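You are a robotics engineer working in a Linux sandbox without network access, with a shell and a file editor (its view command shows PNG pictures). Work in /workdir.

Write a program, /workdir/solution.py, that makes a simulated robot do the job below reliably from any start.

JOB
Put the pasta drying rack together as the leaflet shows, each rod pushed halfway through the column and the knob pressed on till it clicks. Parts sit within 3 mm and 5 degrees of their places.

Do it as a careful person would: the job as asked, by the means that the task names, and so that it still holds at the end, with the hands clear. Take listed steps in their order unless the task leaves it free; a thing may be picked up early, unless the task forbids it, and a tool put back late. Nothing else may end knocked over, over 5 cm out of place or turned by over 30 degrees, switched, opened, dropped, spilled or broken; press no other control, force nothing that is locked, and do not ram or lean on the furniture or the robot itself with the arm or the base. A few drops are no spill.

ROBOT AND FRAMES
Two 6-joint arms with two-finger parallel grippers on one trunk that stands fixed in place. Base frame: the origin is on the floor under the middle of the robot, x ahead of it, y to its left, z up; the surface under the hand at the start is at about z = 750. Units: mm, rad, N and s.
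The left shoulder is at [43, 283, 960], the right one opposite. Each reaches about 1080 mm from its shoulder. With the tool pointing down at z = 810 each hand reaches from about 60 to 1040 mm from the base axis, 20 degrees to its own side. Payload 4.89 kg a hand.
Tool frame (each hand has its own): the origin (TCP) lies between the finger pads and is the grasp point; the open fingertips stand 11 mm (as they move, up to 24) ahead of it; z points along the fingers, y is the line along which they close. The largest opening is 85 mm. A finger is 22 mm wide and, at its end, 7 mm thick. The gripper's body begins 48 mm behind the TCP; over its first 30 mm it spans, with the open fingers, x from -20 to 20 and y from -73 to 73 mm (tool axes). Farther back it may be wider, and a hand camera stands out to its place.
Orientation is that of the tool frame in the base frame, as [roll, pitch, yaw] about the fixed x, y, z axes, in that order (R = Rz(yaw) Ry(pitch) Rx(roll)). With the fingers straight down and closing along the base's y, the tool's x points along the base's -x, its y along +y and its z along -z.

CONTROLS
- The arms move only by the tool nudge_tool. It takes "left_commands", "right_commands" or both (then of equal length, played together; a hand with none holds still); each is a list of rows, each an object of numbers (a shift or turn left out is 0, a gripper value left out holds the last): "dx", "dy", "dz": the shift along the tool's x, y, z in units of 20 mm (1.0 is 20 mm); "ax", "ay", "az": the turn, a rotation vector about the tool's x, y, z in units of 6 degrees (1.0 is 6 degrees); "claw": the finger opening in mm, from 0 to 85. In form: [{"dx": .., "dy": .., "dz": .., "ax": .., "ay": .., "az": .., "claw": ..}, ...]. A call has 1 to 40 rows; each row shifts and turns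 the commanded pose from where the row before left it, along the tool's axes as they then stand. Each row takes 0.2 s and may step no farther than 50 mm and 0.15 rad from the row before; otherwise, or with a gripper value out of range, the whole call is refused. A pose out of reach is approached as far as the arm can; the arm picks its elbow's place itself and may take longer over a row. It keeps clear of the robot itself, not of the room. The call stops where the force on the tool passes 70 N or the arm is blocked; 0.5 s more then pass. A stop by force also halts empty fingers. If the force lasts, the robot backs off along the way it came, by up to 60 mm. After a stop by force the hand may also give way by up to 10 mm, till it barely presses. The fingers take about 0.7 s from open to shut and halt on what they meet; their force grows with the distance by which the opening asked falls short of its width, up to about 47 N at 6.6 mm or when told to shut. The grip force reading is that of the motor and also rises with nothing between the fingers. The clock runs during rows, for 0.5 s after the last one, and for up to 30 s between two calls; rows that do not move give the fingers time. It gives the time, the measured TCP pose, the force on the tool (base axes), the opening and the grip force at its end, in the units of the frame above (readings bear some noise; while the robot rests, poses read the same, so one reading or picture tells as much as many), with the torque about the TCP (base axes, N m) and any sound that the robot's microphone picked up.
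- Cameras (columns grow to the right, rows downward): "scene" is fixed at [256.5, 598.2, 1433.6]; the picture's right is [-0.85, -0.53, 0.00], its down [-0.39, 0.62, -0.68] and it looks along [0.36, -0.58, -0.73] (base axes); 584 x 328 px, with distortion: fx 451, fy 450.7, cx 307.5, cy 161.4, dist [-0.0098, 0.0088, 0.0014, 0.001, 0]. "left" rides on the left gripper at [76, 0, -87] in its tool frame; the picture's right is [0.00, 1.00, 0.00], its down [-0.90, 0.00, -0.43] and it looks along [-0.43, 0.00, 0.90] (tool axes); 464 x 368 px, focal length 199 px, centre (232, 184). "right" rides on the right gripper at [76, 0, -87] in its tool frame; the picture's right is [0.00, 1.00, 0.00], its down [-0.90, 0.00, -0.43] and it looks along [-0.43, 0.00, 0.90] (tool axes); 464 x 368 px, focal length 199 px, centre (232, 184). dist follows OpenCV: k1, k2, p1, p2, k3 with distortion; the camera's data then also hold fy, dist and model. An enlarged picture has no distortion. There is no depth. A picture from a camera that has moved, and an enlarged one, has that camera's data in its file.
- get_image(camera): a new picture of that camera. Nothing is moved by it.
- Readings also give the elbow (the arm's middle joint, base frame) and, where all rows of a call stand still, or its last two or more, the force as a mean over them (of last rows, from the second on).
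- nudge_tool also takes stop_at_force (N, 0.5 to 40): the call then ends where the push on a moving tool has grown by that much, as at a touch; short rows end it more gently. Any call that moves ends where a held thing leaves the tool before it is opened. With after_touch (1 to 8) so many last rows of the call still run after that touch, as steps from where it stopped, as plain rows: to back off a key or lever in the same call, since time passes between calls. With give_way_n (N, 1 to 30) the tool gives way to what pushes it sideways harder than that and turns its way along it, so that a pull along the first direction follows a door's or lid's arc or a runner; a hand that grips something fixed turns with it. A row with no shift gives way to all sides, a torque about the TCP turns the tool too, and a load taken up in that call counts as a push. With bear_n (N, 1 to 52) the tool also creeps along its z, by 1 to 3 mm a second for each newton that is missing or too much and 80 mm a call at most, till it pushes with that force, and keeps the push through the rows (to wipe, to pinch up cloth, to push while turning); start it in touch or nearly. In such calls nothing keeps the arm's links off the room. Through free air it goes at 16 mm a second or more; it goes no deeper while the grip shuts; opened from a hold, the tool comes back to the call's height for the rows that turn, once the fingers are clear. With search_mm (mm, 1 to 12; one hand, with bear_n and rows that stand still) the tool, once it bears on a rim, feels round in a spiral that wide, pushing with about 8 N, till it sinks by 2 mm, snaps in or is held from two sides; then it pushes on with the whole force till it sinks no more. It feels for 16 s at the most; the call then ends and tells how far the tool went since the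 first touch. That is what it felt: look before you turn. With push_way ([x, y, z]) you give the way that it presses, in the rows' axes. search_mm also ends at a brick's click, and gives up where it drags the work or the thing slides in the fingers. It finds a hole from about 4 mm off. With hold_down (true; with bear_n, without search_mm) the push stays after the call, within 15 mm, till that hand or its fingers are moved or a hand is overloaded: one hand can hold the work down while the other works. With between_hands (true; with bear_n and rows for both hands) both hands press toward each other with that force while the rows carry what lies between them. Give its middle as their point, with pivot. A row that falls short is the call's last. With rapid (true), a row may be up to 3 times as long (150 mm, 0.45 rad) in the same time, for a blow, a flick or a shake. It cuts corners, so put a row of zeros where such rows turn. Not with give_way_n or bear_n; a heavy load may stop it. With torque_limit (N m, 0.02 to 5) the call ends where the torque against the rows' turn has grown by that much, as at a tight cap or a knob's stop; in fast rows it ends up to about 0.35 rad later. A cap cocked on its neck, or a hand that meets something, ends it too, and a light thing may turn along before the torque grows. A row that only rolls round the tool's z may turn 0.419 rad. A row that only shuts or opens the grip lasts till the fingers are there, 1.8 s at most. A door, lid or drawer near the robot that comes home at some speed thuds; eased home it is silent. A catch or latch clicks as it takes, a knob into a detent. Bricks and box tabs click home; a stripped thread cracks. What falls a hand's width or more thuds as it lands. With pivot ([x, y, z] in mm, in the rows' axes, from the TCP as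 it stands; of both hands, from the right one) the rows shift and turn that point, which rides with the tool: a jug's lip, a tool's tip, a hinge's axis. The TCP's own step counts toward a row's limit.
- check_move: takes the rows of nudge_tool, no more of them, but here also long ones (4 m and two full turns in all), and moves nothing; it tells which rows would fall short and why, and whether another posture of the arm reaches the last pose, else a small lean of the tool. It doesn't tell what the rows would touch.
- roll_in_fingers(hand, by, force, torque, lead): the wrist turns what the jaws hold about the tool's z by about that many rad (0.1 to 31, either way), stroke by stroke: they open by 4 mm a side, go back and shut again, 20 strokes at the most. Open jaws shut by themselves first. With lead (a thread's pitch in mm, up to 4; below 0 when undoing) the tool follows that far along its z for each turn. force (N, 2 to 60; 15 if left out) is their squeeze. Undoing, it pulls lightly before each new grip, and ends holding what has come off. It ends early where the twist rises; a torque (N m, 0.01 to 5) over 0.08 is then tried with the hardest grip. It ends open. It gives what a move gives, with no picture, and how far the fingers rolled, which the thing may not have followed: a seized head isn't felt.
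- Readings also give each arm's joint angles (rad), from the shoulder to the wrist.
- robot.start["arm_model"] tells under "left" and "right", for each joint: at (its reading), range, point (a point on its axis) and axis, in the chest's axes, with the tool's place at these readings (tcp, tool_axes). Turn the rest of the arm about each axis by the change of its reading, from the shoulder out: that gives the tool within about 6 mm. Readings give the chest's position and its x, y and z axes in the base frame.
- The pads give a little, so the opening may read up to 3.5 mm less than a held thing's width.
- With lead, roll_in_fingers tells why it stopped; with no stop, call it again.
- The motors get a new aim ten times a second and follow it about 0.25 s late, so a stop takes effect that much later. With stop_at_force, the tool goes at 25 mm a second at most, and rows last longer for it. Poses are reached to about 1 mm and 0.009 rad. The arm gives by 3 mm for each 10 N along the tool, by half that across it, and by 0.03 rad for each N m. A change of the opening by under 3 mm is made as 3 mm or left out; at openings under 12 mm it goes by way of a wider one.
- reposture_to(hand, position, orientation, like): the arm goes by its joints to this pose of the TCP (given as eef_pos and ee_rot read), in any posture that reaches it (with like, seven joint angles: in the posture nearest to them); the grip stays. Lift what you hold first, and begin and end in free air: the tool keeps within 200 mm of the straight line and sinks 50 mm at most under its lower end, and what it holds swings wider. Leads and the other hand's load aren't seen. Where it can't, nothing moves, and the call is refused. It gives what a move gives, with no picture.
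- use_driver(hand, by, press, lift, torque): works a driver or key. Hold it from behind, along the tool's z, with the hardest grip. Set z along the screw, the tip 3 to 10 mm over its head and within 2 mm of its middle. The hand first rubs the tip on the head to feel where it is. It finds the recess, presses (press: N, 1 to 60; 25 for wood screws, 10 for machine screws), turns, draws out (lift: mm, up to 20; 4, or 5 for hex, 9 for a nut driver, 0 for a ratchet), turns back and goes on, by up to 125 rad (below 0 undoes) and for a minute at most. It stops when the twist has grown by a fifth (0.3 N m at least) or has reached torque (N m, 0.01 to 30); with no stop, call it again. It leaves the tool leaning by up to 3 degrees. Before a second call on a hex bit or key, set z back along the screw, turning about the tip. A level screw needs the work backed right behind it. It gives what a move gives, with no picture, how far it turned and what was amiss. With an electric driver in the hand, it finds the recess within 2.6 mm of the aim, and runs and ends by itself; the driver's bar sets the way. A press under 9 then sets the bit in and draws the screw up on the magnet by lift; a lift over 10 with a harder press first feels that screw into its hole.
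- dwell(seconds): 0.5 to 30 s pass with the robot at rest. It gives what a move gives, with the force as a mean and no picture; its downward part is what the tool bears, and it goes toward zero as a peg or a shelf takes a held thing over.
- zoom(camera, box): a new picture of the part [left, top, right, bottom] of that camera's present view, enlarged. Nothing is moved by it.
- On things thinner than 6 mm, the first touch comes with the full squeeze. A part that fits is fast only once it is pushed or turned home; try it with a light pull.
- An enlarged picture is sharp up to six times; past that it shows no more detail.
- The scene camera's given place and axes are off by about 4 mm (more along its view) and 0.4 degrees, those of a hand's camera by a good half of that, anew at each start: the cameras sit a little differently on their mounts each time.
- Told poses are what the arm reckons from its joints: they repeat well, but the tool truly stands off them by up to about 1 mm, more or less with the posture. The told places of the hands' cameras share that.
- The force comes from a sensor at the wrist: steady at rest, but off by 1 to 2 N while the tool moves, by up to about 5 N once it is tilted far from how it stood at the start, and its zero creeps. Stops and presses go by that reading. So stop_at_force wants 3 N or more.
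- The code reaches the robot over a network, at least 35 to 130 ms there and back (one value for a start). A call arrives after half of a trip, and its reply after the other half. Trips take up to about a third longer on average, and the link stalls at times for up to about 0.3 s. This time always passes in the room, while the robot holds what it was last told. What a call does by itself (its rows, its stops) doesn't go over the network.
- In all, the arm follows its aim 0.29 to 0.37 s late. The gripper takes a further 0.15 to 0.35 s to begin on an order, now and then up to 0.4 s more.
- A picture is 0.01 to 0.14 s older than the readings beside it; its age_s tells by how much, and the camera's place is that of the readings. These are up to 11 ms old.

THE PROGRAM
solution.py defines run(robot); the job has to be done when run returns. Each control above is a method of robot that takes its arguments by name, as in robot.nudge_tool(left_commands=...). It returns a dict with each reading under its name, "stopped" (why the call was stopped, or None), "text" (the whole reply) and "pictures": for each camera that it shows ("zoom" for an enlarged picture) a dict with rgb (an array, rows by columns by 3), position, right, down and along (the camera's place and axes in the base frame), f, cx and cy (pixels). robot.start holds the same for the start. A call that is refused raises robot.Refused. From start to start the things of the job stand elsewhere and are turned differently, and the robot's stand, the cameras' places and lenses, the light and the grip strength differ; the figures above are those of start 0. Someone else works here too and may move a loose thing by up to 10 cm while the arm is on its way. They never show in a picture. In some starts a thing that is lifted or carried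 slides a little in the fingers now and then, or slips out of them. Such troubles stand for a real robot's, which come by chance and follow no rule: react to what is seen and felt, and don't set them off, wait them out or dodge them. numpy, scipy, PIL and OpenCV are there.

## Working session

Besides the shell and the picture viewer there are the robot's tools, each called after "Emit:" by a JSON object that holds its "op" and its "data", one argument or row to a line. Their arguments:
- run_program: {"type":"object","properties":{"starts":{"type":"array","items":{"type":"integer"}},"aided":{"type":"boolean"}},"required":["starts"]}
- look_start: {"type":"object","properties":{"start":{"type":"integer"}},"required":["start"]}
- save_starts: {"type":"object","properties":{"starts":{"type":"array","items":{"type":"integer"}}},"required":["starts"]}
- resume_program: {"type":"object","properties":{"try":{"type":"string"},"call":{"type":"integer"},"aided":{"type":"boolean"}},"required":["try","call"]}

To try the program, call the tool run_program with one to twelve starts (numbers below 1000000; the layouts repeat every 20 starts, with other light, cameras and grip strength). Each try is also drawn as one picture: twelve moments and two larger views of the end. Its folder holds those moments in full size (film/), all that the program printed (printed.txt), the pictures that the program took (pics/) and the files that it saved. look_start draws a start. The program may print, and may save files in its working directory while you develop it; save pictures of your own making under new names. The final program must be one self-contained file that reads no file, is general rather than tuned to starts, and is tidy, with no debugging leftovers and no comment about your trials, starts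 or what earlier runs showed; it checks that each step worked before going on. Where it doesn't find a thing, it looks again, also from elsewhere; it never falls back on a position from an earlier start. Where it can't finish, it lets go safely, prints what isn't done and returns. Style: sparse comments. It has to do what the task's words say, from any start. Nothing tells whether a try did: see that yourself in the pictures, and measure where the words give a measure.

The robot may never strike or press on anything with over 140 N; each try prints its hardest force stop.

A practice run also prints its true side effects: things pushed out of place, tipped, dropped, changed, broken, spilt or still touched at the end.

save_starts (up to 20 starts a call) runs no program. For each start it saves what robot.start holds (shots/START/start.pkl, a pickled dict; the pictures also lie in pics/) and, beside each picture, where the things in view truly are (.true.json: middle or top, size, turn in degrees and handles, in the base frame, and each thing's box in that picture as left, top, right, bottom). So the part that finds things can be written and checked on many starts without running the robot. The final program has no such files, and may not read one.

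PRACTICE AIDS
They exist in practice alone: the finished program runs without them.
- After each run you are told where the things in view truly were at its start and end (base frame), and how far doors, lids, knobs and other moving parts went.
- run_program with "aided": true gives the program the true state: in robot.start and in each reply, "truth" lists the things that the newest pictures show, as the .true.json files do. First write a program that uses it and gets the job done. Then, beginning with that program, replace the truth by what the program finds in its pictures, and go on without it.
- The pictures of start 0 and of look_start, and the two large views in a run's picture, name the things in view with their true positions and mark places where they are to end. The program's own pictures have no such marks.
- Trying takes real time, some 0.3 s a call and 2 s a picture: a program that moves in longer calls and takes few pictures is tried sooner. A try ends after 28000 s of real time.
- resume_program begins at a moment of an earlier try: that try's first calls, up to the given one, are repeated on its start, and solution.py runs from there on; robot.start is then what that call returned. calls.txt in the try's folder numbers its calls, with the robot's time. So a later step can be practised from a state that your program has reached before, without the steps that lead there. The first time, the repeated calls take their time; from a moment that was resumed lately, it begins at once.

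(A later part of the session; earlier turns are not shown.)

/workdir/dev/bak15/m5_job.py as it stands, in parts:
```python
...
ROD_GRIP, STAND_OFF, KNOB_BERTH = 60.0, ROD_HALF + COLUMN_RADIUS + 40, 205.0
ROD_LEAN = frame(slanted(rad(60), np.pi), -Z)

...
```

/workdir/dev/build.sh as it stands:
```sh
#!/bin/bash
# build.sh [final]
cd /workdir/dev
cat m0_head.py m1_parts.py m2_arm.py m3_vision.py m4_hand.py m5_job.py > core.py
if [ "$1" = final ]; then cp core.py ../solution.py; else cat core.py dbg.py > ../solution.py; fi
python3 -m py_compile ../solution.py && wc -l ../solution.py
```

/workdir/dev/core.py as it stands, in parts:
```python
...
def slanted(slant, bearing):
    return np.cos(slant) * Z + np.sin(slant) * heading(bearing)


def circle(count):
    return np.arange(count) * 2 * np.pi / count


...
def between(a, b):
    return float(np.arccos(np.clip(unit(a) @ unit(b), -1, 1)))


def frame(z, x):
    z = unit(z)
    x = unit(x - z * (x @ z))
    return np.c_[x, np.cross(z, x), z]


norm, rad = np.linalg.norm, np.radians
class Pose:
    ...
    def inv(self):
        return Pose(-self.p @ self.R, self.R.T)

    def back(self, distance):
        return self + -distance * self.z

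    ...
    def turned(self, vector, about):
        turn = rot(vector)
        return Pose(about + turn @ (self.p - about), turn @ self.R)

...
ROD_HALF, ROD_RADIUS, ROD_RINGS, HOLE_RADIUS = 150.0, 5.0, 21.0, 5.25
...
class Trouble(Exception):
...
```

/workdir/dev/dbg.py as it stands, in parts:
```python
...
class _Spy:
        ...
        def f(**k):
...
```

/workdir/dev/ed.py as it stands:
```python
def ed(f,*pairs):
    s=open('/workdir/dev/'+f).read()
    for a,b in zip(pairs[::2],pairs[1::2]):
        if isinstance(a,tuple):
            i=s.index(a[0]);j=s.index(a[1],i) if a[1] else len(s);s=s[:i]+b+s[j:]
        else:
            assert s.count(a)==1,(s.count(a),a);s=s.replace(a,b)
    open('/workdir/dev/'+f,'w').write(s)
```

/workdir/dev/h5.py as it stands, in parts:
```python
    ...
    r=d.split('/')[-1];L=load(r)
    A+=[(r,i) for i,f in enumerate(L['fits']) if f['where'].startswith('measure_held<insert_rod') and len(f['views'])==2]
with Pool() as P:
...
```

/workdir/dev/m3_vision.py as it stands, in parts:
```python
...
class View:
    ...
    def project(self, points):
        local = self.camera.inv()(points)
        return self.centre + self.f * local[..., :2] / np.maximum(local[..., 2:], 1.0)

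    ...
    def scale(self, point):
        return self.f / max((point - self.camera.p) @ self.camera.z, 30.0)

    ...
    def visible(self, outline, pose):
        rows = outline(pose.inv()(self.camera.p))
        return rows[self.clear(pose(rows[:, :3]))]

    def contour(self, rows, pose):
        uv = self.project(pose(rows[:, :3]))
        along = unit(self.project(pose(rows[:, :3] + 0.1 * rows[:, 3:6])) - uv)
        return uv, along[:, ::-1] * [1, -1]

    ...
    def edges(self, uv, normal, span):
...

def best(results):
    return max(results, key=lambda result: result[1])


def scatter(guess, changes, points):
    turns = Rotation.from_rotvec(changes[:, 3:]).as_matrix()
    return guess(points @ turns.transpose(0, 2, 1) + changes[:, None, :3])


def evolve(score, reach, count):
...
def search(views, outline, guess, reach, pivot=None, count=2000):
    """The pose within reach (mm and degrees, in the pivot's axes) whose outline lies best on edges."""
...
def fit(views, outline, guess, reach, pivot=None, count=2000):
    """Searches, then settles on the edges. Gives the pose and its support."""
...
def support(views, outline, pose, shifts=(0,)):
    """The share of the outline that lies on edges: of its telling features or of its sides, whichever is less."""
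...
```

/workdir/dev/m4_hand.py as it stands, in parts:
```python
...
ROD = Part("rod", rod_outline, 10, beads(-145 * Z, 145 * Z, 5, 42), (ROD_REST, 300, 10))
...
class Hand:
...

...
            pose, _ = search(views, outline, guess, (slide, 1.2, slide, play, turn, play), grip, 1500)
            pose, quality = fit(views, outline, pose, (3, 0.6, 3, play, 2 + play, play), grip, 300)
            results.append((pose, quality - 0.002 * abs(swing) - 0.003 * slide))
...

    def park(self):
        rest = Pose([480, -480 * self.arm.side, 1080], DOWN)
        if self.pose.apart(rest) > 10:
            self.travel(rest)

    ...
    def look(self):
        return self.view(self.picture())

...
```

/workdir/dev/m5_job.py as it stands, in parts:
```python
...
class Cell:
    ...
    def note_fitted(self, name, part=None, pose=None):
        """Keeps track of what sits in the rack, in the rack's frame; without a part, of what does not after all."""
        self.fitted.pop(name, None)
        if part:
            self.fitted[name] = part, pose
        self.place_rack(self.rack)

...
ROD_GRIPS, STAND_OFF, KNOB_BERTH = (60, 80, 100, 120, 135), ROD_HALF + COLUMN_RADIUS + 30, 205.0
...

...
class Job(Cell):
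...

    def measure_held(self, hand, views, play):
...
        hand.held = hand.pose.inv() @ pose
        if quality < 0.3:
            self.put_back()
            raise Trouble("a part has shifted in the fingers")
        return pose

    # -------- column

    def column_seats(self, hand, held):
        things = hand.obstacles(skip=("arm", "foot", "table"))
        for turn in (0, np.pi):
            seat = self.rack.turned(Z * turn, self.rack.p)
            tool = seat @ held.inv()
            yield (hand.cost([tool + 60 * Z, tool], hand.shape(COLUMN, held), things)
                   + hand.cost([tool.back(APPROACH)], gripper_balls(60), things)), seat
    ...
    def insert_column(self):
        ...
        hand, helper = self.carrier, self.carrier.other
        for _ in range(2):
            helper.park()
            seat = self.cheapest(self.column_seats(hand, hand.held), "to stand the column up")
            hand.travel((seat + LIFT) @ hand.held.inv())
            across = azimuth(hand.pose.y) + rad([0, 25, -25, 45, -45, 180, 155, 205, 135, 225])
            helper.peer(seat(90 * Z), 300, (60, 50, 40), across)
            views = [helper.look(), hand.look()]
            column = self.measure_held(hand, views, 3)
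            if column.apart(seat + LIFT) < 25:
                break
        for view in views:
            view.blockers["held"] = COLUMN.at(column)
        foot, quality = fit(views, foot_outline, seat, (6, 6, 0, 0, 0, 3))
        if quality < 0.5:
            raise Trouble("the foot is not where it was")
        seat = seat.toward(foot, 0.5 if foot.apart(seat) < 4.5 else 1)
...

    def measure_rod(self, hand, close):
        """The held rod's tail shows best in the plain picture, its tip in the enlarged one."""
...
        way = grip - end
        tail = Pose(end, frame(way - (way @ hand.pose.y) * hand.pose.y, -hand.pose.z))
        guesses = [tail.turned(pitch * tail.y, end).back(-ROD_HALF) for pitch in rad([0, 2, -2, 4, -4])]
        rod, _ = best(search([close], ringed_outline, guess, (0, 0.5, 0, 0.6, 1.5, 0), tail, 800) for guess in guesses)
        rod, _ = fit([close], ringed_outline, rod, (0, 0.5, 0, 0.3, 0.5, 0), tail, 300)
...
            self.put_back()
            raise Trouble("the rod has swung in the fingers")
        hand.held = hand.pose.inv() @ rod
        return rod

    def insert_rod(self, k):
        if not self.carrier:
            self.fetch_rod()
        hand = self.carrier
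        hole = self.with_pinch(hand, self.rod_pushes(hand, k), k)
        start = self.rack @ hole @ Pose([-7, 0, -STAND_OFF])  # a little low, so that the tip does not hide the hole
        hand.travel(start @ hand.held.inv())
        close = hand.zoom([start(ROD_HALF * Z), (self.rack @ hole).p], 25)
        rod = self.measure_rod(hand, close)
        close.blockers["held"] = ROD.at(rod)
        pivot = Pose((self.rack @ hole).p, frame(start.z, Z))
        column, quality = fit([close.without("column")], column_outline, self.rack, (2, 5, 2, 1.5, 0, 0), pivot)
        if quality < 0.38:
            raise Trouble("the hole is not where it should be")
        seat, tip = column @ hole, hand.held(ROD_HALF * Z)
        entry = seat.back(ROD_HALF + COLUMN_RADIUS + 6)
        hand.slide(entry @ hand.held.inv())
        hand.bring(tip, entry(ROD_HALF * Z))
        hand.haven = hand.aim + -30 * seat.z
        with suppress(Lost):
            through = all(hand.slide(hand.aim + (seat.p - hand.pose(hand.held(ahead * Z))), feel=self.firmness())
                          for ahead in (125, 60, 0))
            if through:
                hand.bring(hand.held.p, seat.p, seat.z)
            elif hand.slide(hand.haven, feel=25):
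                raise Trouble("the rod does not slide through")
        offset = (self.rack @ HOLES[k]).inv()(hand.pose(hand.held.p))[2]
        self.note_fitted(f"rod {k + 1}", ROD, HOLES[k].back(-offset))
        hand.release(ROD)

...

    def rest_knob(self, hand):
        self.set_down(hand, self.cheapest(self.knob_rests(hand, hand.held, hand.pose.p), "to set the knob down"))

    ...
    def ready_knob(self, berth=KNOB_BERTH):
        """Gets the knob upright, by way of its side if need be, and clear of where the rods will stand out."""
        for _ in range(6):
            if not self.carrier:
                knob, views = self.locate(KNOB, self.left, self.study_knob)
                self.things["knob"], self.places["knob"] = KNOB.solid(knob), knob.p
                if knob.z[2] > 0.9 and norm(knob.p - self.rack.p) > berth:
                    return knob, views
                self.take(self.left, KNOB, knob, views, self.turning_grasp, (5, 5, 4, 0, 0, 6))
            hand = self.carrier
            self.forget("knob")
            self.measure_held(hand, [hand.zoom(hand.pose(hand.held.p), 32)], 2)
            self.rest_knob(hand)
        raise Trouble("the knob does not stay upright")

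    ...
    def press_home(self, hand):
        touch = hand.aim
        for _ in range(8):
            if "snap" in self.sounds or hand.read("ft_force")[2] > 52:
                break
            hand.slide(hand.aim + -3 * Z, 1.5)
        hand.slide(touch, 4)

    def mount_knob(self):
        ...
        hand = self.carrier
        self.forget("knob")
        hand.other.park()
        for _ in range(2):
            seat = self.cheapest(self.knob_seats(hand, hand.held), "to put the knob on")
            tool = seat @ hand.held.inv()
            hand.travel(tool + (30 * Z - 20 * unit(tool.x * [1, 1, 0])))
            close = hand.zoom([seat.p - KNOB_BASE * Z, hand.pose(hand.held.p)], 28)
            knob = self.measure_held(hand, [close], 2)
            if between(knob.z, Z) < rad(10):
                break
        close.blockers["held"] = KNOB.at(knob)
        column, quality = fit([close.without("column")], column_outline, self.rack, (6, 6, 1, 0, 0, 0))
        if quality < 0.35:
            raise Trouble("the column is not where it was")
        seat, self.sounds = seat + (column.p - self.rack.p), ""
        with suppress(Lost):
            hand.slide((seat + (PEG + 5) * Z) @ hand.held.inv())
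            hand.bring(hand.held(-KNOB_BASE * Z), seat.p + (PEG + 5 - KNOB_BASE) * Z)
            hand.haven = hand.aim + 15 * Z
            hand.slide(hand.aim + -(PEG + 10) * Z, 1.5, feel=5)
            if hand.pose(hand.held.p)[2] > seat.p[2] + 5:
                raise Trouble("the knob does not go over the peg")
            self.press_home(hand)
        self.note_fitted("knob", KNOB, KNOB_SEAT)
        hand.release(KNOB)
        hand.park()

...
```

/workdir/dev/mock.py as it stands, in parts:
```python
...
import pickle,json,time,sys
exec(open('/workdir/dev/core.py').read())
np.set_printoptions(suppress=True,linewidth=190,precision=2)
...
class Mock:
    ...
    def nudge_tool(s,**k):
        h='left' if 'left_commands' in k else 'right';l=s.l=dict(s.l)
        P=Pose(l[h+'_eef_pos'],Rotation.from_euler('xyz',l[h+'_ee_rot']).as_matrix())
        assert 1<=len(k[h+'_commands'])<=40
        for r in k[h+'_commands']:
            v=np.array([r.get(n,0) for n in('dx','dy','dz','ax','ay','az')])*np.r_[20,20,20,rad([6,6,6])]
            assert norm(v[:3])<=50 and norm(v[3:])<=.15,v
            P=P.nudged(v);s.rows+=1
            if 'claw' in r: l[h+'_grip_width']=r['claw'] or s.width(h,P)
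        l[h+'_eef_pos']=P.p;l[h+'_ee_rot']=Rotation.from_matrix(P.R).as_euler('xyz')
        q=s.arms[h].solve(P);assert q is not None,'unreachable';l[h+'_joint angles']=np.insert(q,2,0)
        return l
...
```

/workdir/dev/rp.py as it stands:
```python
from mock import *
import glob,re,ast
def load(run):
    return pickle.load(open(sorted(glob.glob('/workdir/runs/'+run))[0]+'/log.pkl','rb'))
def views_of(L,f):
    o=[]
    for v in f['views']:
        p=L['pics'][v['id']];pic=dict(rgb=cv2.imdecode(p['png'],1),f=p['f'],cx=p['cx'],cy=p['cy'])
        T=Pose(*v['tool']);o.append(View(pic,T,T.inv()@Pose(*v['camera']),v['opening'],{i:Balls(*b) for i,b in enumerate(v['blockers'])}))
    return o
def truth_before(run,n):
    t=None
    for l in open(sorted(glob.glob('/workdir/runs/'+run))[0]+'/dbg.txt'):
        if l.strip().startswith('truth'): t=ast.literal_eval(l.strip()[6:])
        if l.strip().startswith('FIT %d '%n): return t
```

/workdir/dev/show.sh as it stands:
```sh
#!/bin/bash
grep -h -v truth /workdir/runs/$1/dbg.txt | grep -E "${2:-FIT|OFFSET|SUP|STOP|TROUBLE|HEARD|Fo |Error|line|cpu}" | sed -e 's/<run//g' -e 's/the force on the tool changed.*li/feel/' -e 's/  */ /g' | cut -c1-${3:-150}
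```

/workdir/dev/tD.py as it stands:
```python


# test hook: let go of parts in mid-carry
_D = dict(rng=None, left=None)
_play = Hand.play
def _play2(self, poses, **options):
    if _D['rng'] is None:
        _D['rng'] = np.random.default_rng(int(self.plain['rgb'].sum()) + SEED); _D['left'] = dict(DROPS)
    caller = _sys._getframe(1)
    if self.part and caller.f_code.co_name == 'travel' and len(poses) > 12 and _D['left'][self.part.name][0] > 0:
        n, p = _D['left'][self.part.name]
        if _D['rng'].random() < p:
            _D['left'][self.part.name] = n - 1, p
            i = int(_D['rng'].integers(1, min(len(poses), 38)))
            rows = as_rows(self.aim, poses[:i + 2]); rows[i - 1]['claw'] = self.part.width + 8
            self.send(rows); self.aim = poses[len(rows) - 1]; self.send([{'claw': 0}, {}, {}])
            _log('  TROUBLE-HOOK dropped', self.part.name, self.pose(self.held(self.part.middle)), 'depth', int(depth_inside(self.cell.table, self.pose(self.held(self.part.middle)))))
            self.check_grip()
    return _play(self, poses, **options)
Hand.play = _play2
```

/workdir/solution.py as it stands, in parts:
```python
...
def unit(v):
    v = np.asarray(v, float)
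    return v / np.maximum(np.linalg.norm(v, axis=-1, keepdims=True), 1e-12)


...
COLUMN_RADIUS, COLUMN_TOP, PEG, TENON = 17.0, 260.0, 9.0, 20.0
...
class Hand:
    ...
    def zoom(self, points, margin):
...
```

View /workdir/pics/m.png

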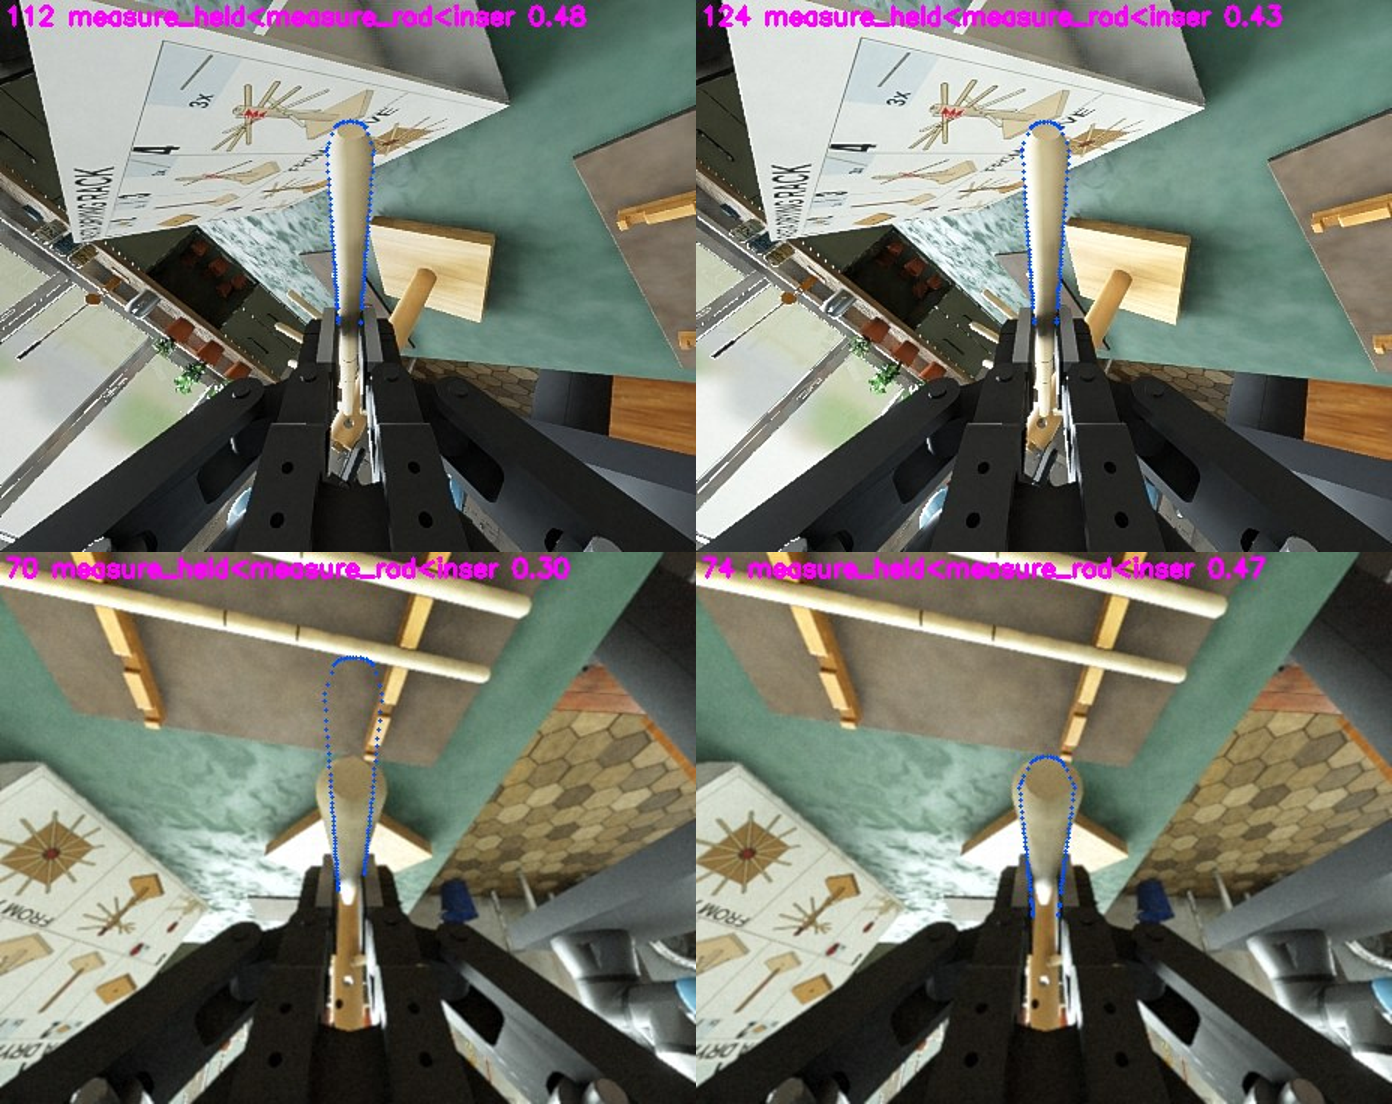

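```bash
cd /workdir/dev; cat > /tmp/e.py <<'EOF'
import sys; sys.path.insert(0,'/workdir/dev')
from ed import ed
ed('m5_job.py', ('    def measure_held(', '    # -------- column'), '''    def measure_held(self, hand, views, play):
        pose, quality = hand.find_held(views, hand.part.outline, play, SWINGS)
        hand.held = hand.pose.inv() @ pose
        if quality < 0.3:
            self.put_back()
            raise Trouble("a part has shifted in the fingers")
        return pose

''',
'self.measure_held(hand, views, column_outline, 3)', 'self.measure_held(hand, views, 3)',
'32)], knob_outline, 2)', '32)], 2)',
'self.measure_held(hand, [close], knob_outline, 2)', 'self.measure_held(hand, [close], 2)',
('    def measure_rod(', '    def insert_rod('), '''    def measure_rod(self, hand, close):
        """The held rod's tail shows best in the plain picture, its tip in the enlarged one."""
        plain, grip = hand.look(), hand.pose(hand.held(hand.held.inv()(15 * Z) * Z))
        rod, tail_quality = hand.find_held([plain], rod_tail, 0, [0])
        end = rod(-ROD_HALF * Z)
        way = grip - end
        tail = Pose(end, frame(way - (way @ hand.pose.y) * hand.pose.y, -hand.pose.z))
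        guesses = [tail.turned(pitch * tail.y, end).back(-ROD_HALF) for pitch in rad([0, 2, -2, 4, -4])]
        rod, _ = best(search([close], ringed_outline, guess, (0, 0.5, 0, 0.6, 1.5, 0), tail, 800) for guess in guesses)
        rod, _ = fit([close], ringed_outline, rod, (0, 0.5, 0, 0.3, 0.5, 0), tail, 300)
        if support([close], rod_outline, rod) < max(0.45, 1.1 - tail_quality) or between(rod.z, hand.pose.R @ ROD_LEAN[2]) > rad(8):
            hand.held = hand.pose.inv() @ hand.find_held([plain], rod_tail, 0, SWINGS)[0]
            self.put_back()
            raise Trouble("the rod has swung in the fingers")
        hand.held = hand.pose.inv() @ rod
        return rod

''',
'ROD_LEAN = frame(slanted(rad(60), np.pi), -Z)', 'ROD_LEAN, SWINGS = frame(slanted(rad(60), np.pi), -Z), range(-36, 37, 12)',
'''def best(results):
    return max(results, key=lambda result: result[1])


''', '')
ed('m3_vision.py', 'def scatter(', '''def best(results):
    return max(results, key=lambda result: result[1])


def scatter(''')
ed('m4_hand.py', '    def park(self):', '''    def find_held(self, views, outline, play, swings):
        """Where the part is now, and how sure that is: it may have slid, or swung about the line between the pads."""
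        grip, results = self.pose.back(-12), []
        for swing, slide, turn in [(0, 3, 2)] + [(swing, 15, 8) for swing in swings]:
            guess = (self.pose @ self.held).turned(rad(swing) * grip.y, grip.p)
            pose, _ = search(views, outline, guess, (slide, 1.2, slide, play, turn, play), grip, 1500)
            pose, quality = fit(views, outline, pose, (3, 0.6, 3, play, 2 + play, play), grip, 300)
            results.append((pose, quality - 0.002 * abs(swing) - 0.003 * slide))
        return best(results)

    def park(self):''')
EOF
python3 /tmp/e.py; grep -n "best" m3_vision.py; ./build.sh; cat mock.py; cat > h6.py <<'EOF'
from rp import *
from multiprocessing import Pool
import mock
class H(Hand):
    def __init__(s): pass
    pose=None
class J(Job):
    def __init__(s): pass
    def put_back(s): pass
def one(a):
    run,i,old=a;L=load(run);f=L['fits'][i]
    h=H();h.part=ROD
    if old: wide,close=views_of(L,f);h.held=Pose([-52,0,42],frame(ROD_LEAN[2],-Z))
    else:
        v=f['views'][0];wide,close=views_of(L,dict(views=[v,dict(v,id=v['id']-1)]));g=wide.tool.inv()@Pose(*f['guess']);h.held=Pose([-52,0,42],frame(ROD_LEAN[2],-Z))
        tk=[x for x in L['fits'][:i] if x['where'].startswith('take')][-1];c=tk['views'][-1]['id']
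        m=[m for m in L['moves'] if m['call']>c and m['rows'][0].get('claw')==0][0];T=Pose(m[m['hand']+'_eef_pos'],Rotation.from_euler('xyz',m[m['hand']+'_ee_rot']).as_matrix())
        held=T.inv()@Pose(*tk['got']);way=held.z*-np.sign(held.z[0]);h.held=Pose(held.p*[1,0,1],frame(way*[1,0,1],-Z))
    h.pose=wide.tool;h.look=lambda:wide;h0=h.held
    Q=[];G=Job.measure_rod.__globals__;s0=G['support']
    def s(*a):
        q=s0(*a)
        if len(a)==3: Q.append(q)
        return q
    G['support']=s
    fh=h.find_held
    def fh2(*a):
        r=fh(*a);Q.append(r[1]);return r
    h.find_held=fh2
    try: J().measure_rod(h,close);e=''
    except Trouble: e='TROUBLE'
    G['support']=s0
    P=h.pose@h.held;t=truth_before(run,f['n']);tr=''
    if t:
        r=[np.array(x[1:4]) for x in t if x[0]==' rod']
        if r: d=P.inv()(min(r,key=lambda p:norm(p-P.p)));tr='truth %s'%d.round(1)
    return Q[0],Q[1],e,'%s %d tail %.2f close %.2f pitch %.1f moved %s %s %s'%(run,f['n'],Q[0],Q[1],np.degrees(np.arcsin(h.held.z[2])),h0.inv()(h.held.p).round(1),tr,e)
A=[]
for d in sorted(glob.glob('/workdir/runs/'+sys.argv[1]+'*')):
    r=d.split('/')[-1]
    try: L=load(r)
    except Exception: continue
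    F=L['fits'] or []
    A+=[(r,i,1) for i,f in enumerate(F) if f['where'].startswith('measure_held<insert_rod') and len(f['views'])==2]
    A+=[(r,i,0) for i,f in enumerate(F) if '_held<measure_rod' in f['where'] and '_held<measure_rod' not in F[i-1]['where'] and L.get('moves')]
with Pool() as P: R=P.map(one,A)
print(len(R))
for a,b,e,s in R:
    if a<.65 or b<.65 or e: print(s)
EOF
timeout 550 python3 h6.py '01[3-7]'
```

```text
104:        best = np.arange(len(uv)), peaks.argmax(1)
105:        offset = steps[1:-1][best[1]] + np.clip(0.25 * (a - c)[best] / np.minimum((a - 2 * b + c)[best], -1e-6), -1, 1)
108:        return found, (peaks[best] > 0) & ((grain * doubled(normal)).sum(1) > 0.6)
116:def best(results):
130:        best = changes[np.argsort(-scores)[:20]]
131:        changes = np.vstack([best, np.repeat(best, 20, 0) + random.normal(0, spread, (400, 6))])
132:    return best[0] * reach, scores.max()
136:    """The pose within reach (mm and degrees, in the pivot's axes) whose outline lies best on edges."""
156:    change, best = evolve(score, reach, count)
157:    return pivot.nudged(change) @ back, best
264:    change, best = evolve(score, np.array([250, 450, 0, 0, 0, 0.5]), 5000)
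265:    return guess.nudged(change) if best > 1.2 else None
269:    """Pale rectangles that lie level at that height, best first, as (score, middle, direction)."""
313:    """Red patches as large as the knob, best first, as (score, place in the picture)."""
1880 ../solution.py
"""kinematic mock: no physics, no pictures"""
import pickle,json,time,sys
exec(open('/workdir/dev/core.py').read())
np.set_printoptions(suppress=True,linewidth=190,precision=2)
def layout(s):
    th={}
    for ss in (s,s+20):
      for c in('scene','left','right'):
        for x in json.load(open(f'/workdir/shots/{ss}/pics/000_{c}.true.json'))['things']: th.setdefault(x['name'],{})[tuple(x['centre'])]=x
    return {k:list(v.values()) for k,v in th.items()}
class Mock:
    class Refused(Exception): pass
    def __init__(s,n=0):
        s.start=pickle.load(open(f'/workdir/shots/{n}/start.pkl','rb'));s.l=dict(s.start);s.arms={h:Arm(h,s.start) for h in('left','right')};s.rows=0
    def nudge_tool(s,**k):
        h='left' if 'left_commands' in k else 'right';l=s.l=dict(s.l)
        P=Pose(l[h+'_eef_pos'],Rotation.from_euler('xyz',l[h+'_ee_rot']).as_matrix())
        assert 1<=len(k[h+'_commands'])<=40
        for r in k[h+'_commands']:
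            v=np.array([r.get(n,0) for n in('dx','dy','dz','ax','ay','az')])*np.r_[20,20,20,rad([6,6,6])]
            assert norm(v[:3])<=50 and norm(v[3:])<=.15,v
            P=P.nudged(v);s.rows+=1
            if 'claw' in r: l[h+'_grip_width']=r['claw'] or s.width(h,P)
        l[h+'_eef_pos']=P.p;l[h+'_ee_rot']=Rotation.from_matrix(P.R).as_euler('xyz')
        q=s.arms[h].solve(P);assert q is not None,'unreachable';l[h+'_joint angles']=np.insert(q,2,0)
        return l
def leaflet_into(job,c,yaw):
    job.leaflet=Pose([*c[:2],TABLE],rot(Z*yaw))@Pose([-92,0,0])
    sheet = job.leaflet @ Pose(LEAFLET_SLOPE / 2, frame(LEAFLET_SLOPE, X))
    job.things["leaflet"] = Box(sheet, [6, LEAFLET_HALF + 6, norm(LEAFLET_SLOPE) / 2 + 3])
    job.things["leaflet base"] = Box(job.leaflet @ Pose(97 * X), [100, LEAFLET_HALF + 6, 4])
77
014_start4 115 tail 0.81 close 0.47 pitch 24.6 moved [ 1.2 -1.2  6.2] truth [-12.5   1.7  -0.4] 
015_start43 24 tail 0.60 close 1.00 pitch 29.9 moved [-0.3 -0.1  0.6]  
015_start45 17 tail 0.77 close 0.59 pitch 29.3 moved [-1.5 -0.1  1.3]  
015_start45 61 tail 0.55 close 0.48 pitch 39.0 moved [-0.7  0.  12.4]  TROUBLE
015_start45 65 tail 0.47 close 1.00 pitch 57.2 moved [-50.7  -0.3   6.4]  TROUBLE
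015_start47 49 tail 0.82 close 0.29 pitch 40.3 moved [-24.3   0.   -3.6]  TROUBLE
015_start50 34 tail 0.56 close 0.71 pitch 30.4 moved [-0.7  0.1 -0.1]  
015_start50 44 tail 0.82 close 0.65 pitch 30.0 moved [-2.5  0.3 -0.1]  
015_start50 54 tail 0.64 close 0.88 pitch 30.4 moved [-1.5  0.   0.4]  
015_start50 62 tail 0.81 close 0.65 pitch 30.4 moved [-0.8  0.  -0.8]  
015_start50 73 tail 0.81 close 0.65 pitch 30.5 moved [-0.3  0.1 -0.3]  
015_start59 60 tail 0.86 close 0.59 pitch 30.1 moved [-0.4  0.   0.9]  
017_start2 112 tail 0.48 close 0.80 pitch 30.1 moved [ 0.1  0.4 -0.5] truth [-0.7 -0.7  0.5] 
017_start2 124 tail 0.43 close 0.84 pitch 29.9 moved [ 0.3  0.3 -0.5] truth [-0.4  0.   0.2] 
017_start2 137 tail 0.56 close 0.86 pitch 30.3 moved [ 0.3 -0.   0. ] truth [ 0.  -0.5  0.2] 
017_start7 70 tail 0.43 close 0.53 pitch 47.5 moved [-23.4   0.1  -1.9] truth [-0.9 -0.1 -2. ] TROUBLE
```

```bash
cd /workdir/dev; python3 - <<'EOF'
from ed import ed
ed('m3_vision.py','best = np.arange(len(uv)), peaks.argmax(1)','peak = np.arange(len(uv)), peaks.argmax(1)',
'[best[1]] + np.clip(0.25 * (a - c)[best] / np.minimum((a - 2 * b + c)[best]','[peak[1]] + np.clip(0.25 * (a - c)[peak] / np.minimum((a - 2 * b + c)[peak]','(peaks[best] > 0)','(peaks[peak] > 0)',
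'best = changes[np.argsort','elite = changes[np.argsort','[best, np.repeat(best, 20, 0)','[elite, np.repeat(elite, 20, 0)','return best[0] * reach','return elite[0] * reach',
'change, best = evolve(score, reach','change, top = evolve(score, reach','@ back, best','@ back, top','change, best = evolve(score, np','change, top = evolve(score, np','if best > 1.2','if top > 1.2')
ed('m5_job.py','max(0.45, 1.1 - tail_quality)','max(0.52, 1.1 - tail_quality)')
EOF
./build.sh; ./show.sh 017_start1 'mount_knob|press_home|TROUBLE' 170 | tail -48; grep -n -B1 'FIT.*measure_held<mount_knob' ../runs/017_start1/dbg.txt | grep truth | grep -o "('knob[^)]*)\|('lumn[^)]*)"
```

```text
1880 ../solution.py
244 t=538 L slide<take<mount_knob n=4 [504.0, 408.8, 825.8] F [-0.2, 0.4, 0.1] w 50.5 
245 t=540 L slide<take<mount_knob n=10 [504.5, 409.0, 787.0] F [0.5, 0.6, 0.3] w 50.5 
246 t=543 L claw<take<mount_knob n=3 [504.5, 409.0, 787.2] F [0.3, 0.5, 0.8] w 31.2 
247 t=545 L slide<take<mount_knob n=9 [504.7, 409.5, 842.0] F [-0.4, 0.2, 0.0] w 31.2 
248 t=550 L travel<mount_knob<fit_knob n=16 [627.9, 230.4, 1051.8] F [-0.1, 1.1, -0.4] w 40.5 HEARD thud
249 t=552 L travel<mount_knob<fit_knob n=3 [627.9, 230.4, 1051.8] F [0.0, 1.1, -0.4] w 0.0 
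 TROUBLE-HOOK dropped knob [ 628.4 231. 1041. ] depth 258
 TROUBLE ('the knob has slipped out of the fingers',) check_grip<travel<mount_knob
 FIT 114 take<mount_knob<fit_knob knob q=0.99 d [-0.2 -0.2 -0.2 -0. -0. -0. ] at [632.3 256.7 777.6] z [0.0, 0.0, 1.0]
 SUP take<mount_knob<fit_knob knob q=0.99
259 t=568 L slide<take<mount_knob n=4 [635.5, 269.4, 823.7] F [-0.6, 0.3, 1.4] w 50.5 
260 t=571 L slide<take<mount_knob n=10 [632.0, 259.2, 785.4] F [-0.4, 0.5, 1.4] w 50.5 
261 t=573 L claw<take<mount_knob n=3 [632.0, 259.2, 785.6] F [-0.9, 0.4, 2.1] w 31.5 
262 t=576 L slide<take<mount_knob n=9 [632.5, 258.5, 841.4] F [-1.4, 0.1, 1.4] w 31.5 
263 t=582 L travel<mount_knob<fit_knob n=24 [568.2, 78.0, 1088.7] F [-0.6, 0.6, 0.9] w 31.5 
 FIT 115 measure_held<mount_knob<fit_knob knob q=0.85 d [-0.5 0. 0.7 0.3 2.3 -0.1] at [ 570.8 73.7 1078. ] z [0.031, -0.043, 0.999]
 FIT 116 measure_held<mount_knob<fit_knob knob q=0.85 d [ 0. -0.1 -0.2 0.2 -0. 0.1] at [ 570.9 73.4 1077.8] z [-0.287, 0.536, 0.794]
 FIT 117 measure_held<mount_knob<fit_knob knob q=0.71 d [-0. 0.1 -0.3 -0.2 2. 0. ] at [ 562.8 87.2 1087.1] z [-0.235, 0.39, 0.89]
 FIT 118 measure_held<mount_knob<fit_knob knob q=0.86 d [-1. -0. 1.4 0.3 6.1 -0.1] at [ 570.5 74.1 1078.2] z [0.013, -0.019, 1.0]
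 FIT 119 measure_held<mount_knob<fit_knob knob q=0.84 d [-0.3 -0. 0.4 0. 1.5 -0. ] at [ 570.8 73.7 1077.9] z [0.033, -0.047, 0.998]
 FIT 120 measure_held<mount_knob<fit_knob knob q=0.83 d [ 0.1 -0. 0.1 -0. -0.5 0. ] at [ 571.2 73. 1077.6] z [0.099, -0.156, 0.983]
 FIT 121 measure_held<mount_knob<fit_knob knob q=0.80 d [ 0.3 -0.1 0. -0.5 -3.1 0.3] at [ 571.2 73.1 1077.7] z [0.123, -0.176, 0.977]
 FIT 122 measure_held<mount_knob<fit_knob knob q=0.49 d [ 1.1 -0.1 -0.5 0.4 -2.5 -0.3] at [ 572. 71.7 1077.2] z [0.267, -0.4, 0.877]
 FIT 123 mount_knob<fit_knob<attempt column q=0.58 d [ 0.3 -0.3 -0.6 -0. -0. -0. ] at [559.7 93.2 773.4] z [0.0, 0.0, 1.0]
265 t=584 L slide<mount_knob<fit_knob n=5 [556.7, 97.5, 1074.7] F [-0.4, 0.5, 1.5] w 31.5 
266 t=585 L slide<bring<mount_knob n=3 [557.0, 97.7, 1076.9] F [-0.2, -0.1, 1.2] w 31.5 
267 t=588 L slide<mount_knob<fit_knob n=15 [556.9, 97.6, 1068.6] F [-0.3, 0.1, 1.4] w 31.5 STOP stopped in row 9 (left hand): feel 
 TROUBLE ('the knob does not go over the peg',) mount_knob<fit_knob<attempt
269 t=593 L travel<mount_knob<fit_knob n=6 [568.1, 79.9, 1093.2] F [-0.8, 0.8, 1.2] w 31.5 
 FIT 124 measure_held<mount_knob<fit_knob knob q=0.85 d [-0.1 -0.1 0.3 -0.1 0. 0. ] at [ 571.1 75.1 1082.6] z [-0.001, -0.003, 1.0]
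 FIT 125 measure_held<mount_knob<fit_knob knob q=0.86 d [-0.2 -0.1 0.1 -0.3 -0.9 -0.1] at [ 571. 75.1 1082.7] z [-0.328, 0.526, 0.784]
 FIT 126 measure_held<mount_knob<fit_knob knob q=0.79 d [ 0.3 -0. -0.2 -0. 2.3 0. ] at [ 570.6 75.8 1083.3] z [-0.191, 0.315, 0.93]
 FIT 127 measure_held<mount_knob<fit_knob knob q=0.86 d [-0.9 -0.2 1.4 -0.6 5.7 0.2] at [ 571. 75.4 1082.8] z [-0.007, 0.013, 1.0]
 FIT 128 measure_held<mount_knob<fit_knob knob q=0.85 d [-0.1 -0. 0.4 0. 0.2 -0. ] at [ 571.1 75.1 1082.6] z [-0.001, -0.004, 1.0]
 FIT 129 measure_held<mount_knob<fit_knob knob q=0.85 d [-0. 0. 0.2 -0.2 -0.8 0.1] at [ 571.5 74.4 1082.4] z [0.065, -0.116, 0.991]
 FIT 130 measure_held<mount_knob<fit_knob knob q=0.73 d [ 1.5 -0.1 -0.9 0.3 -5.1 -0.2] at [ 571.1 75. 1083. ] z [0.144, -0.208, 0.968]
 FIT 131 measure_held<mount_knob<fit_knob knob q=0.45 d [ 0.1 -0.1 -0.1 -0.2 3. 0.3] at [ 570.5 76.6 1083.9] z [0.303, -0.544, 0.782]
 FIT 132 mount_knob<fit_knob<attempt column q=0.70 d [ 0.2 -0.1 -0.6 -0. -0. -0. ] at [559.9 93.3 773.4] z [0.0, 0.0, 1.0]
271 t=595 L slide<mount_knob<fit_knob n=5 [557.1, 97.3, 1077.2] F [-0.4, -0.2, 0.8] w 31.5 
272 t=596 L slide<bring<mount_knob n=3 [556.7, 98.0, 1077.2] F [0.2, -0.4, 1.6] w 31.5 
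273 t=600 L slide<mount_knob<fit_knob n=15 [557.1, 97.7, 1063.3] F [-0.5, 0.2, 2.7] w 31.5 STOP stopped in row 13 (left hand): the force on the tool changed by as much as
274 t=601 L slide<press_home<mount_knob n=4 [557.2, 97.6, 1062.9] F [-0.3, 0.1, 7.9] w 31.5 
275 t=602 L slide<press_home<mount_knob n=4 [557.1, 97.8, 1062.0] F [0.8, 0.2, 12.6] w 31.5 
276 t=604 L slide<press_home<mount_knob n=4 [557.2, 97.3, 1061.7] F [-0.6, -0.1, 17.7] w 31.5 HEARD snap
277 t=606 L slide<press_home<mount_knob n=5 [557.1, 97.3, 1061.8] F [-0.3, 0.1, -1.5] w 31.5 
278 t=608 L claw<release<mount_knob n=3 [556.7, 98.0, 1063.4] F [0.0, 0.2, 1.9] w 49.5 
279 t=610 L slide<release<mount_knob n=8 [546.7, 113.4, 1120.4] F [-0.2, 0.3, 1.1] w 49.5 
280 t=614 L travel<park<mount_knob n=16 [480.4, 479.4, 1080.6] F [-0.6, 0.0, 0.3] w 49.5 
('lumn', 560, 93, 898, -91, 0)
('knob', 570, 76, 1078, 5, 0)
('lumn', 560, 93, 899, -91, 0)
('knob', 570, 78, 1082, 6, 3)
```

```bash
cd /workdir/dev; cat > h7.py <<'EOF'
from rp import *
class H(Hand):
    def __init__(s): pass
    pose=None
ims=[]
for d in sorted(glob.glob('/workdir/runs/01[0-7]*')):
    run=d.split('/')[-1]
    try: L=load(run)
    except Exception: continue
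    F=L.get('fits') or []
    for i,f in enumerate(F):
        if 'measure_held<mount' in f['where'] and 'measure_held<mount' not in F[i-1]['where']:
            v,=views_of(L,f);prior=Pose(*f['guess'])
            if L.get('moves'):
                tk=[x for x in F[:i] if x['where'].startswith('take')][-1];c=tk['views'][-1]['id']
                m=[m for m in L['moves'] if m['call']>c and m['rows'][0].get('claw')==0][0];T=Pose(m[m['hand']+'_eef_pos'],Rotation.from_euler('xyz',m[m['hand']+'_ee_rot']).as_matrix())
                prior=v.tool@T.inv()@Pose(*tk['got'])
            h=H();h.pose=v.tool;h.held=v.tool.inv()@prior
            P,q=h.find_held([v],knob_outline,2,SWINGS);t=truth_before(run,f['n']);R=v.tool.R
            s='%s %d held %s q0 %.2f q %.2f moved %s tilt %.1f'%(run,f['n'],h.held.p.round(1),support([v],knob_outline,prior),q,((P.p-prior.p)@R).round(1),np.degrees(between(P.z,prior.z)))
            if t:
                k=[np.array(x[1:4]) for x in t if x[0]=='knob'][0]+2.5*Z;s+=' true-prior %s'%((k-prior.p)@R).round(1)
            print(s)
            im=v.rgb.astype(np.uint8).copy()
            for u in v.project(prior(v.visible(knob_outline,prior)[:,:3])): cv2.circle(im,(int(round(u[0])),int(round(u[1]))),1,(0,255,0),-1)
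            for u in v.project(P(v.visible(knob_outline,P)[:,:3])): cv2.circle(im,(int(round(u[0])),int(round(u[1]))),1,(0,80,255),-1)
            ims.append(im)
ims=ims[-6:]
cv2.imwrite('/workdir/pics/m.png',np.vstack([np.hstack(ims[:3]),np.hstack(ims[3:])])[...,::-1])
EOF
timeout 550 python3 h7.py
```

```text
014_start4 126 held [0.1 0.6 8.8] q0 0.81 q 0.92 moved [-2.  -0.6  3.1] tilt 1.5 true-prior [-0.4 -0.1  2.2]
015_start42 58 held [0.  0.2 8.6] q0 0.72 q 0.93 moved [-1.7 -0.3  2.4] tilt 1.7
015_start43 65 held [-0.2  0.2  9. ] q0 0.79 q 0.90 moved [-2.  -0.2  2.6] tilt 2.4
015_start47 71 held [-0.8 -0.5  8.4] q0 0.35 q 0.86 moved [-3.   0.2 12.2] tilt 8.3
015_start50 79 held [ 0.1 -0.3  9.1] q0 0.67 q 0.80 moved [-1.2  0.3  2.8] tilt 0.2
017_start1 115 held [-0.3  0.9  8.3] q0 0.52 q 0.84 moved [-1.9 -0.9  3.3] tilt 2.9 true-prior [-0.2 -0.4  0.3]
017_start1 124 held [-0.3  0.9  8.3] q0 0.52 q 0.84 moved [-1.9 -0.9  3.4] tilt 2.7 true-prior [ 0.4 -0.3  0.7]
017_start2 163 held [-0.  -0.3  9.3] q0 0.81 q 0.81 moved [-0.7  0.4  1.4] tilt 0.4 true-prior [-0.  -0.  -0.2]
017_start7 164 held [1.1 0.5 9.3] q0 0.82 q 0.85 moved [-0.5 -0.7  0.8] tilt 0.6 true-prior [-1.4 -0.4  0.5]
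```

View /workdir/pics/m.png

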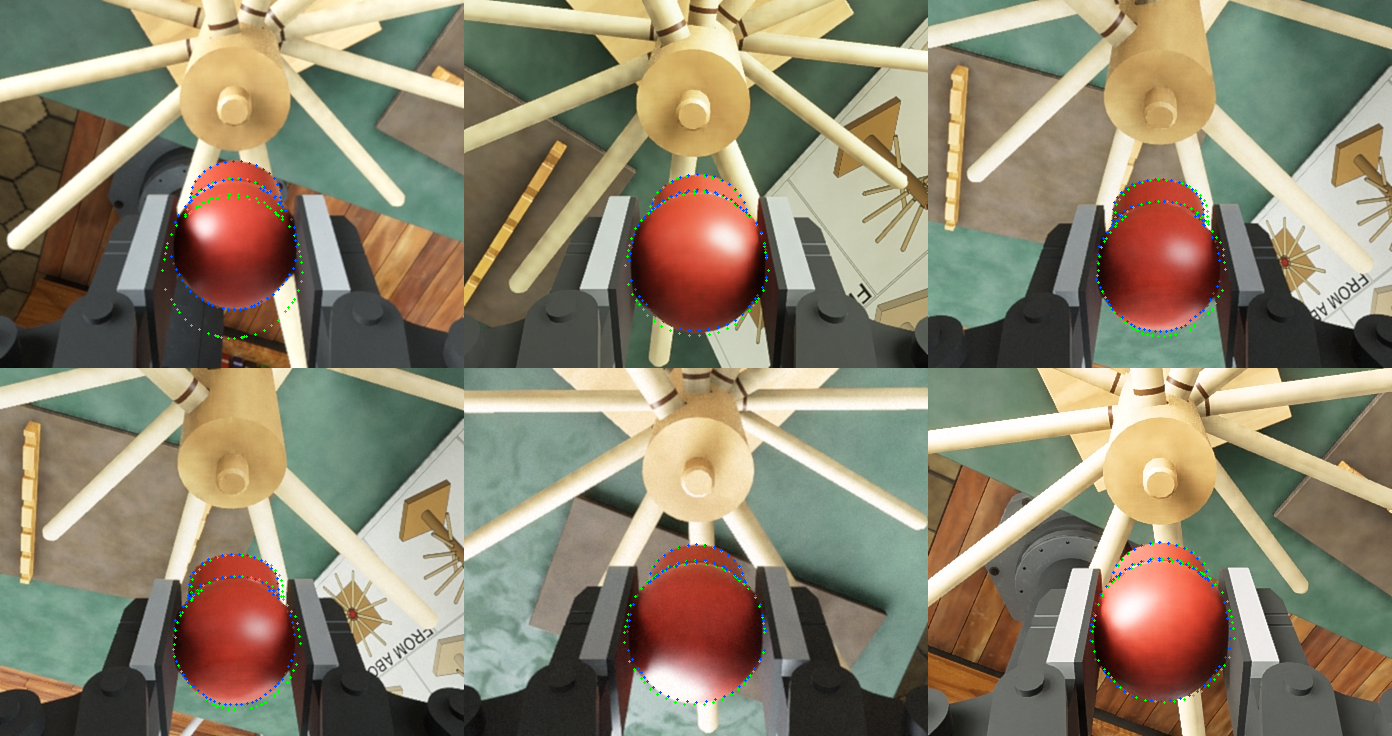

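```bash
cd /workdir/dev; cat > h8.py <<'EOF'
from rp import *
R={}
for d in sorted(glob.glob('/workdir/runs/01[3-7]*')):
    run=d.split('/')[-1]
    try: L=load(run)
    except Exception: continue
    for f in L.get('fits') or []:
        if f['outline']=='knob_outline' and f['where'].startswith('take') and f['q']>.8:
            V=views_of(L,f);P=Pose(*f['got']);o=[]
            for v in V:
                Q,q=fit([v],knob_outline,P,(2,2,0,0,0,0),Pose(P.p,frame(v.camera.p-P.p,X)))
                rows=v.visible(knob_outline,Q);uv,n=v.contour(rows,Q);found,seen=v.edges(uv,n,3.0)
                out=np.sign(((uv-v.project(Q.p))*n).sum(1));r=((found-uv)*n).sum(1)*out/v.scale(Q.p)
                o.append('%.2f(%.0f)'%(np.median(r[seen]),norm(v.camera.p-Q.p)))
                for z,x in zip(rows[seen,2],r[seen]): R.setdefault((int(np.floor(z/3))*3,norm(v.camera.p-Q.p)<215),[]).append(x)
            print(run,f['n'],P.z.round(1),o)
for k in sorted(R): print(k,len(R[k]),np.round(np.median(R[k]),2))
EOF
timeout 550 python3 h8.py
```

```text
013_start0 51 [-0. -0.  1.] ['0.05(413)', '-0.04(223)', '0.03(170)']
013_start16 13 [ 0.  0. -1.] ['-0.03(428)', '0.02(231)', '-0.00(178)']
013_start16 57 [-0.  0.  1.] ['0.03(422)', '-0.02(228)', '0.04(170)']
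014_start4 125 [-0.  0.  1.] ['0.00(423)', '-0.06(232)', '0.05(178)']
015_start42 57 [0. 0. 1.] ['0.03(415)', '-0.02(226)', '0.03(172)']
015_start43 64 [-0.  0.  1.] ['0.04(415)', '-0.03(224)', '0.03(172)']
015_start47 13 [ 0. -0. -1.] ['-0.05(428)', '0.01(233)', '-0.00(178)']
015_start47 19 [-0.3 -0.9  0.2] ['-0.09(430)', '-0.00(233)', '-0.18(175)']
015_start47 70 [0. 0. 1.] ['0.04(424)', '-0.04(229)', '0.03(171)']
015_start50 78 [-0. -0.  1.] ['0.03(425)', '-0.03(232)', '0.05(173)']
015_start59 13 [ 0. -0. -1.] ['-0.03(430)', '0.01(235)', '-0.04(179)']
015_start59 76 [-0.  0.  1.] ['0.01(425)', '-0.05(231)', '0.05(171)']
017_start0 117 [0. 0. 1.] ['0.02(414)', '-0.04(223)', '0.06(169)']
017_start1 112 [-0.  0.  1.] ['0.03(417)', '-0.07(226)', '0.11(173)']
017_start1 114 [0. 0. 1.] ['0.09(418)', '-0.00(227)', '-0.00(173)']
017_start2 150 [0. 0. 1.] ['0.01(421)', '-0.06(228)', '0.05(176)']
017_start2 162 [0. 0. 1.] ['0.00(431)', '-0.08(240)', '0.07(178)']
017_start7 20 [-0. -0. -1.] ['-0.04(433)', '0.03(237)', '-0.01(181)']
017_start7 163 [-0.  0.  1.] ['-0.02(427)', '-0.05(232)', '0.07(173)']
(-21, np.False_) 719 -0.02
(-21, np.True_) 412 -0.01
(-18, np.False_) 80 0.0
(-18, np.True_) 21 -0.1
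(-15, np.False_) 32 0.02
(-15, np.True_) 7 -0.02
(-12, np.False_) 325 -0.31
(-12, np.True_) 139 0.05
(-9, np.False_) 131 0.02
(-9, np.True_) 42 0.08
(-6, np.False_) 40 0.17
(-6, np.True_) 19 0.17
(-3, np.False_) 282 0.02
(-3, np.True_) 256 0.05
(0, np.False_) 84 -0.04
(0, np.True_) 76 -0.03
(3, np.False_) 653 0.04
(3, np.True_) 292 0.1
(6, np.False_) 80 0.11
(6, np.True_) 64 0.2
(9, np.False_) 205 -0.25
(9, np.True_) 104 -0.01
(12, np.False_) 138 -0.14
(12, np.True_) 17 -0.61
```

```bash
cd /workdir/dev; python3 - <<'EOF'
from ed import ed
ed('m5_job.py',
'''    def measure_held(self, hand, views, play):
        pose, quality = hand.find_held(views, hand.part.outline, play, SWINGS)''','''    def measure_held(self, hand, views, play, swings=SWINGS):
        pose, quality = hand.find_held(views, hand.part.outline, play, swings)''',
'self.measure_held(hand, [hand.zoom(hand.pose(hand.held.p), 32)], 2)','self.measure_knob(hand, hand.zoom(hand.pose(hand.held.p), 32))',
'self.measure_held(hand, [close], 2)','self.measure_knob(hand, close)',
'    def rest_knob(self, hand):','''    def measure_knob(self, hand, close):
        """One picture tells distance poorly, so small changes along the line of sight are not believed."""
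        before = hand.pose(hand.held.p)
        knob = self.measure_held(hand, [close], 2, (-12, 0, 12))
        sight = unit(knob.p - close.camera.p)
        knob = knob + np.clip((before - knob.p) @ sight, -3, 3) * sight
        hand.held = hand.pose.inv() @ knob
        return knob

    def rest_knob(self, hand):''',
('            hand.slide(hand.aim + -(PEG + 10) * Z','        self.note_fitted("knob"'),'''            hand.slide(hand.aim + -(PEG + 12) * Z, 1.5, feel=8)
            height = hand.pose(hand.held.p)[2] - seat.p[2]
            if height < 6:
                self.press_home(hand)
            if height > 3 and "snap" not in self.sounds:
                raise Trouble("the knob does not go over the peg")
''')
EOF
./build.sh; (printf '\nSEED, DROPS = 1, dict(column=(1, .9), rod=(1, .15), knob=(1, .3))\n'; cat tD.py) >> ../solution.py
```

```text
1891 ../solution.py
```

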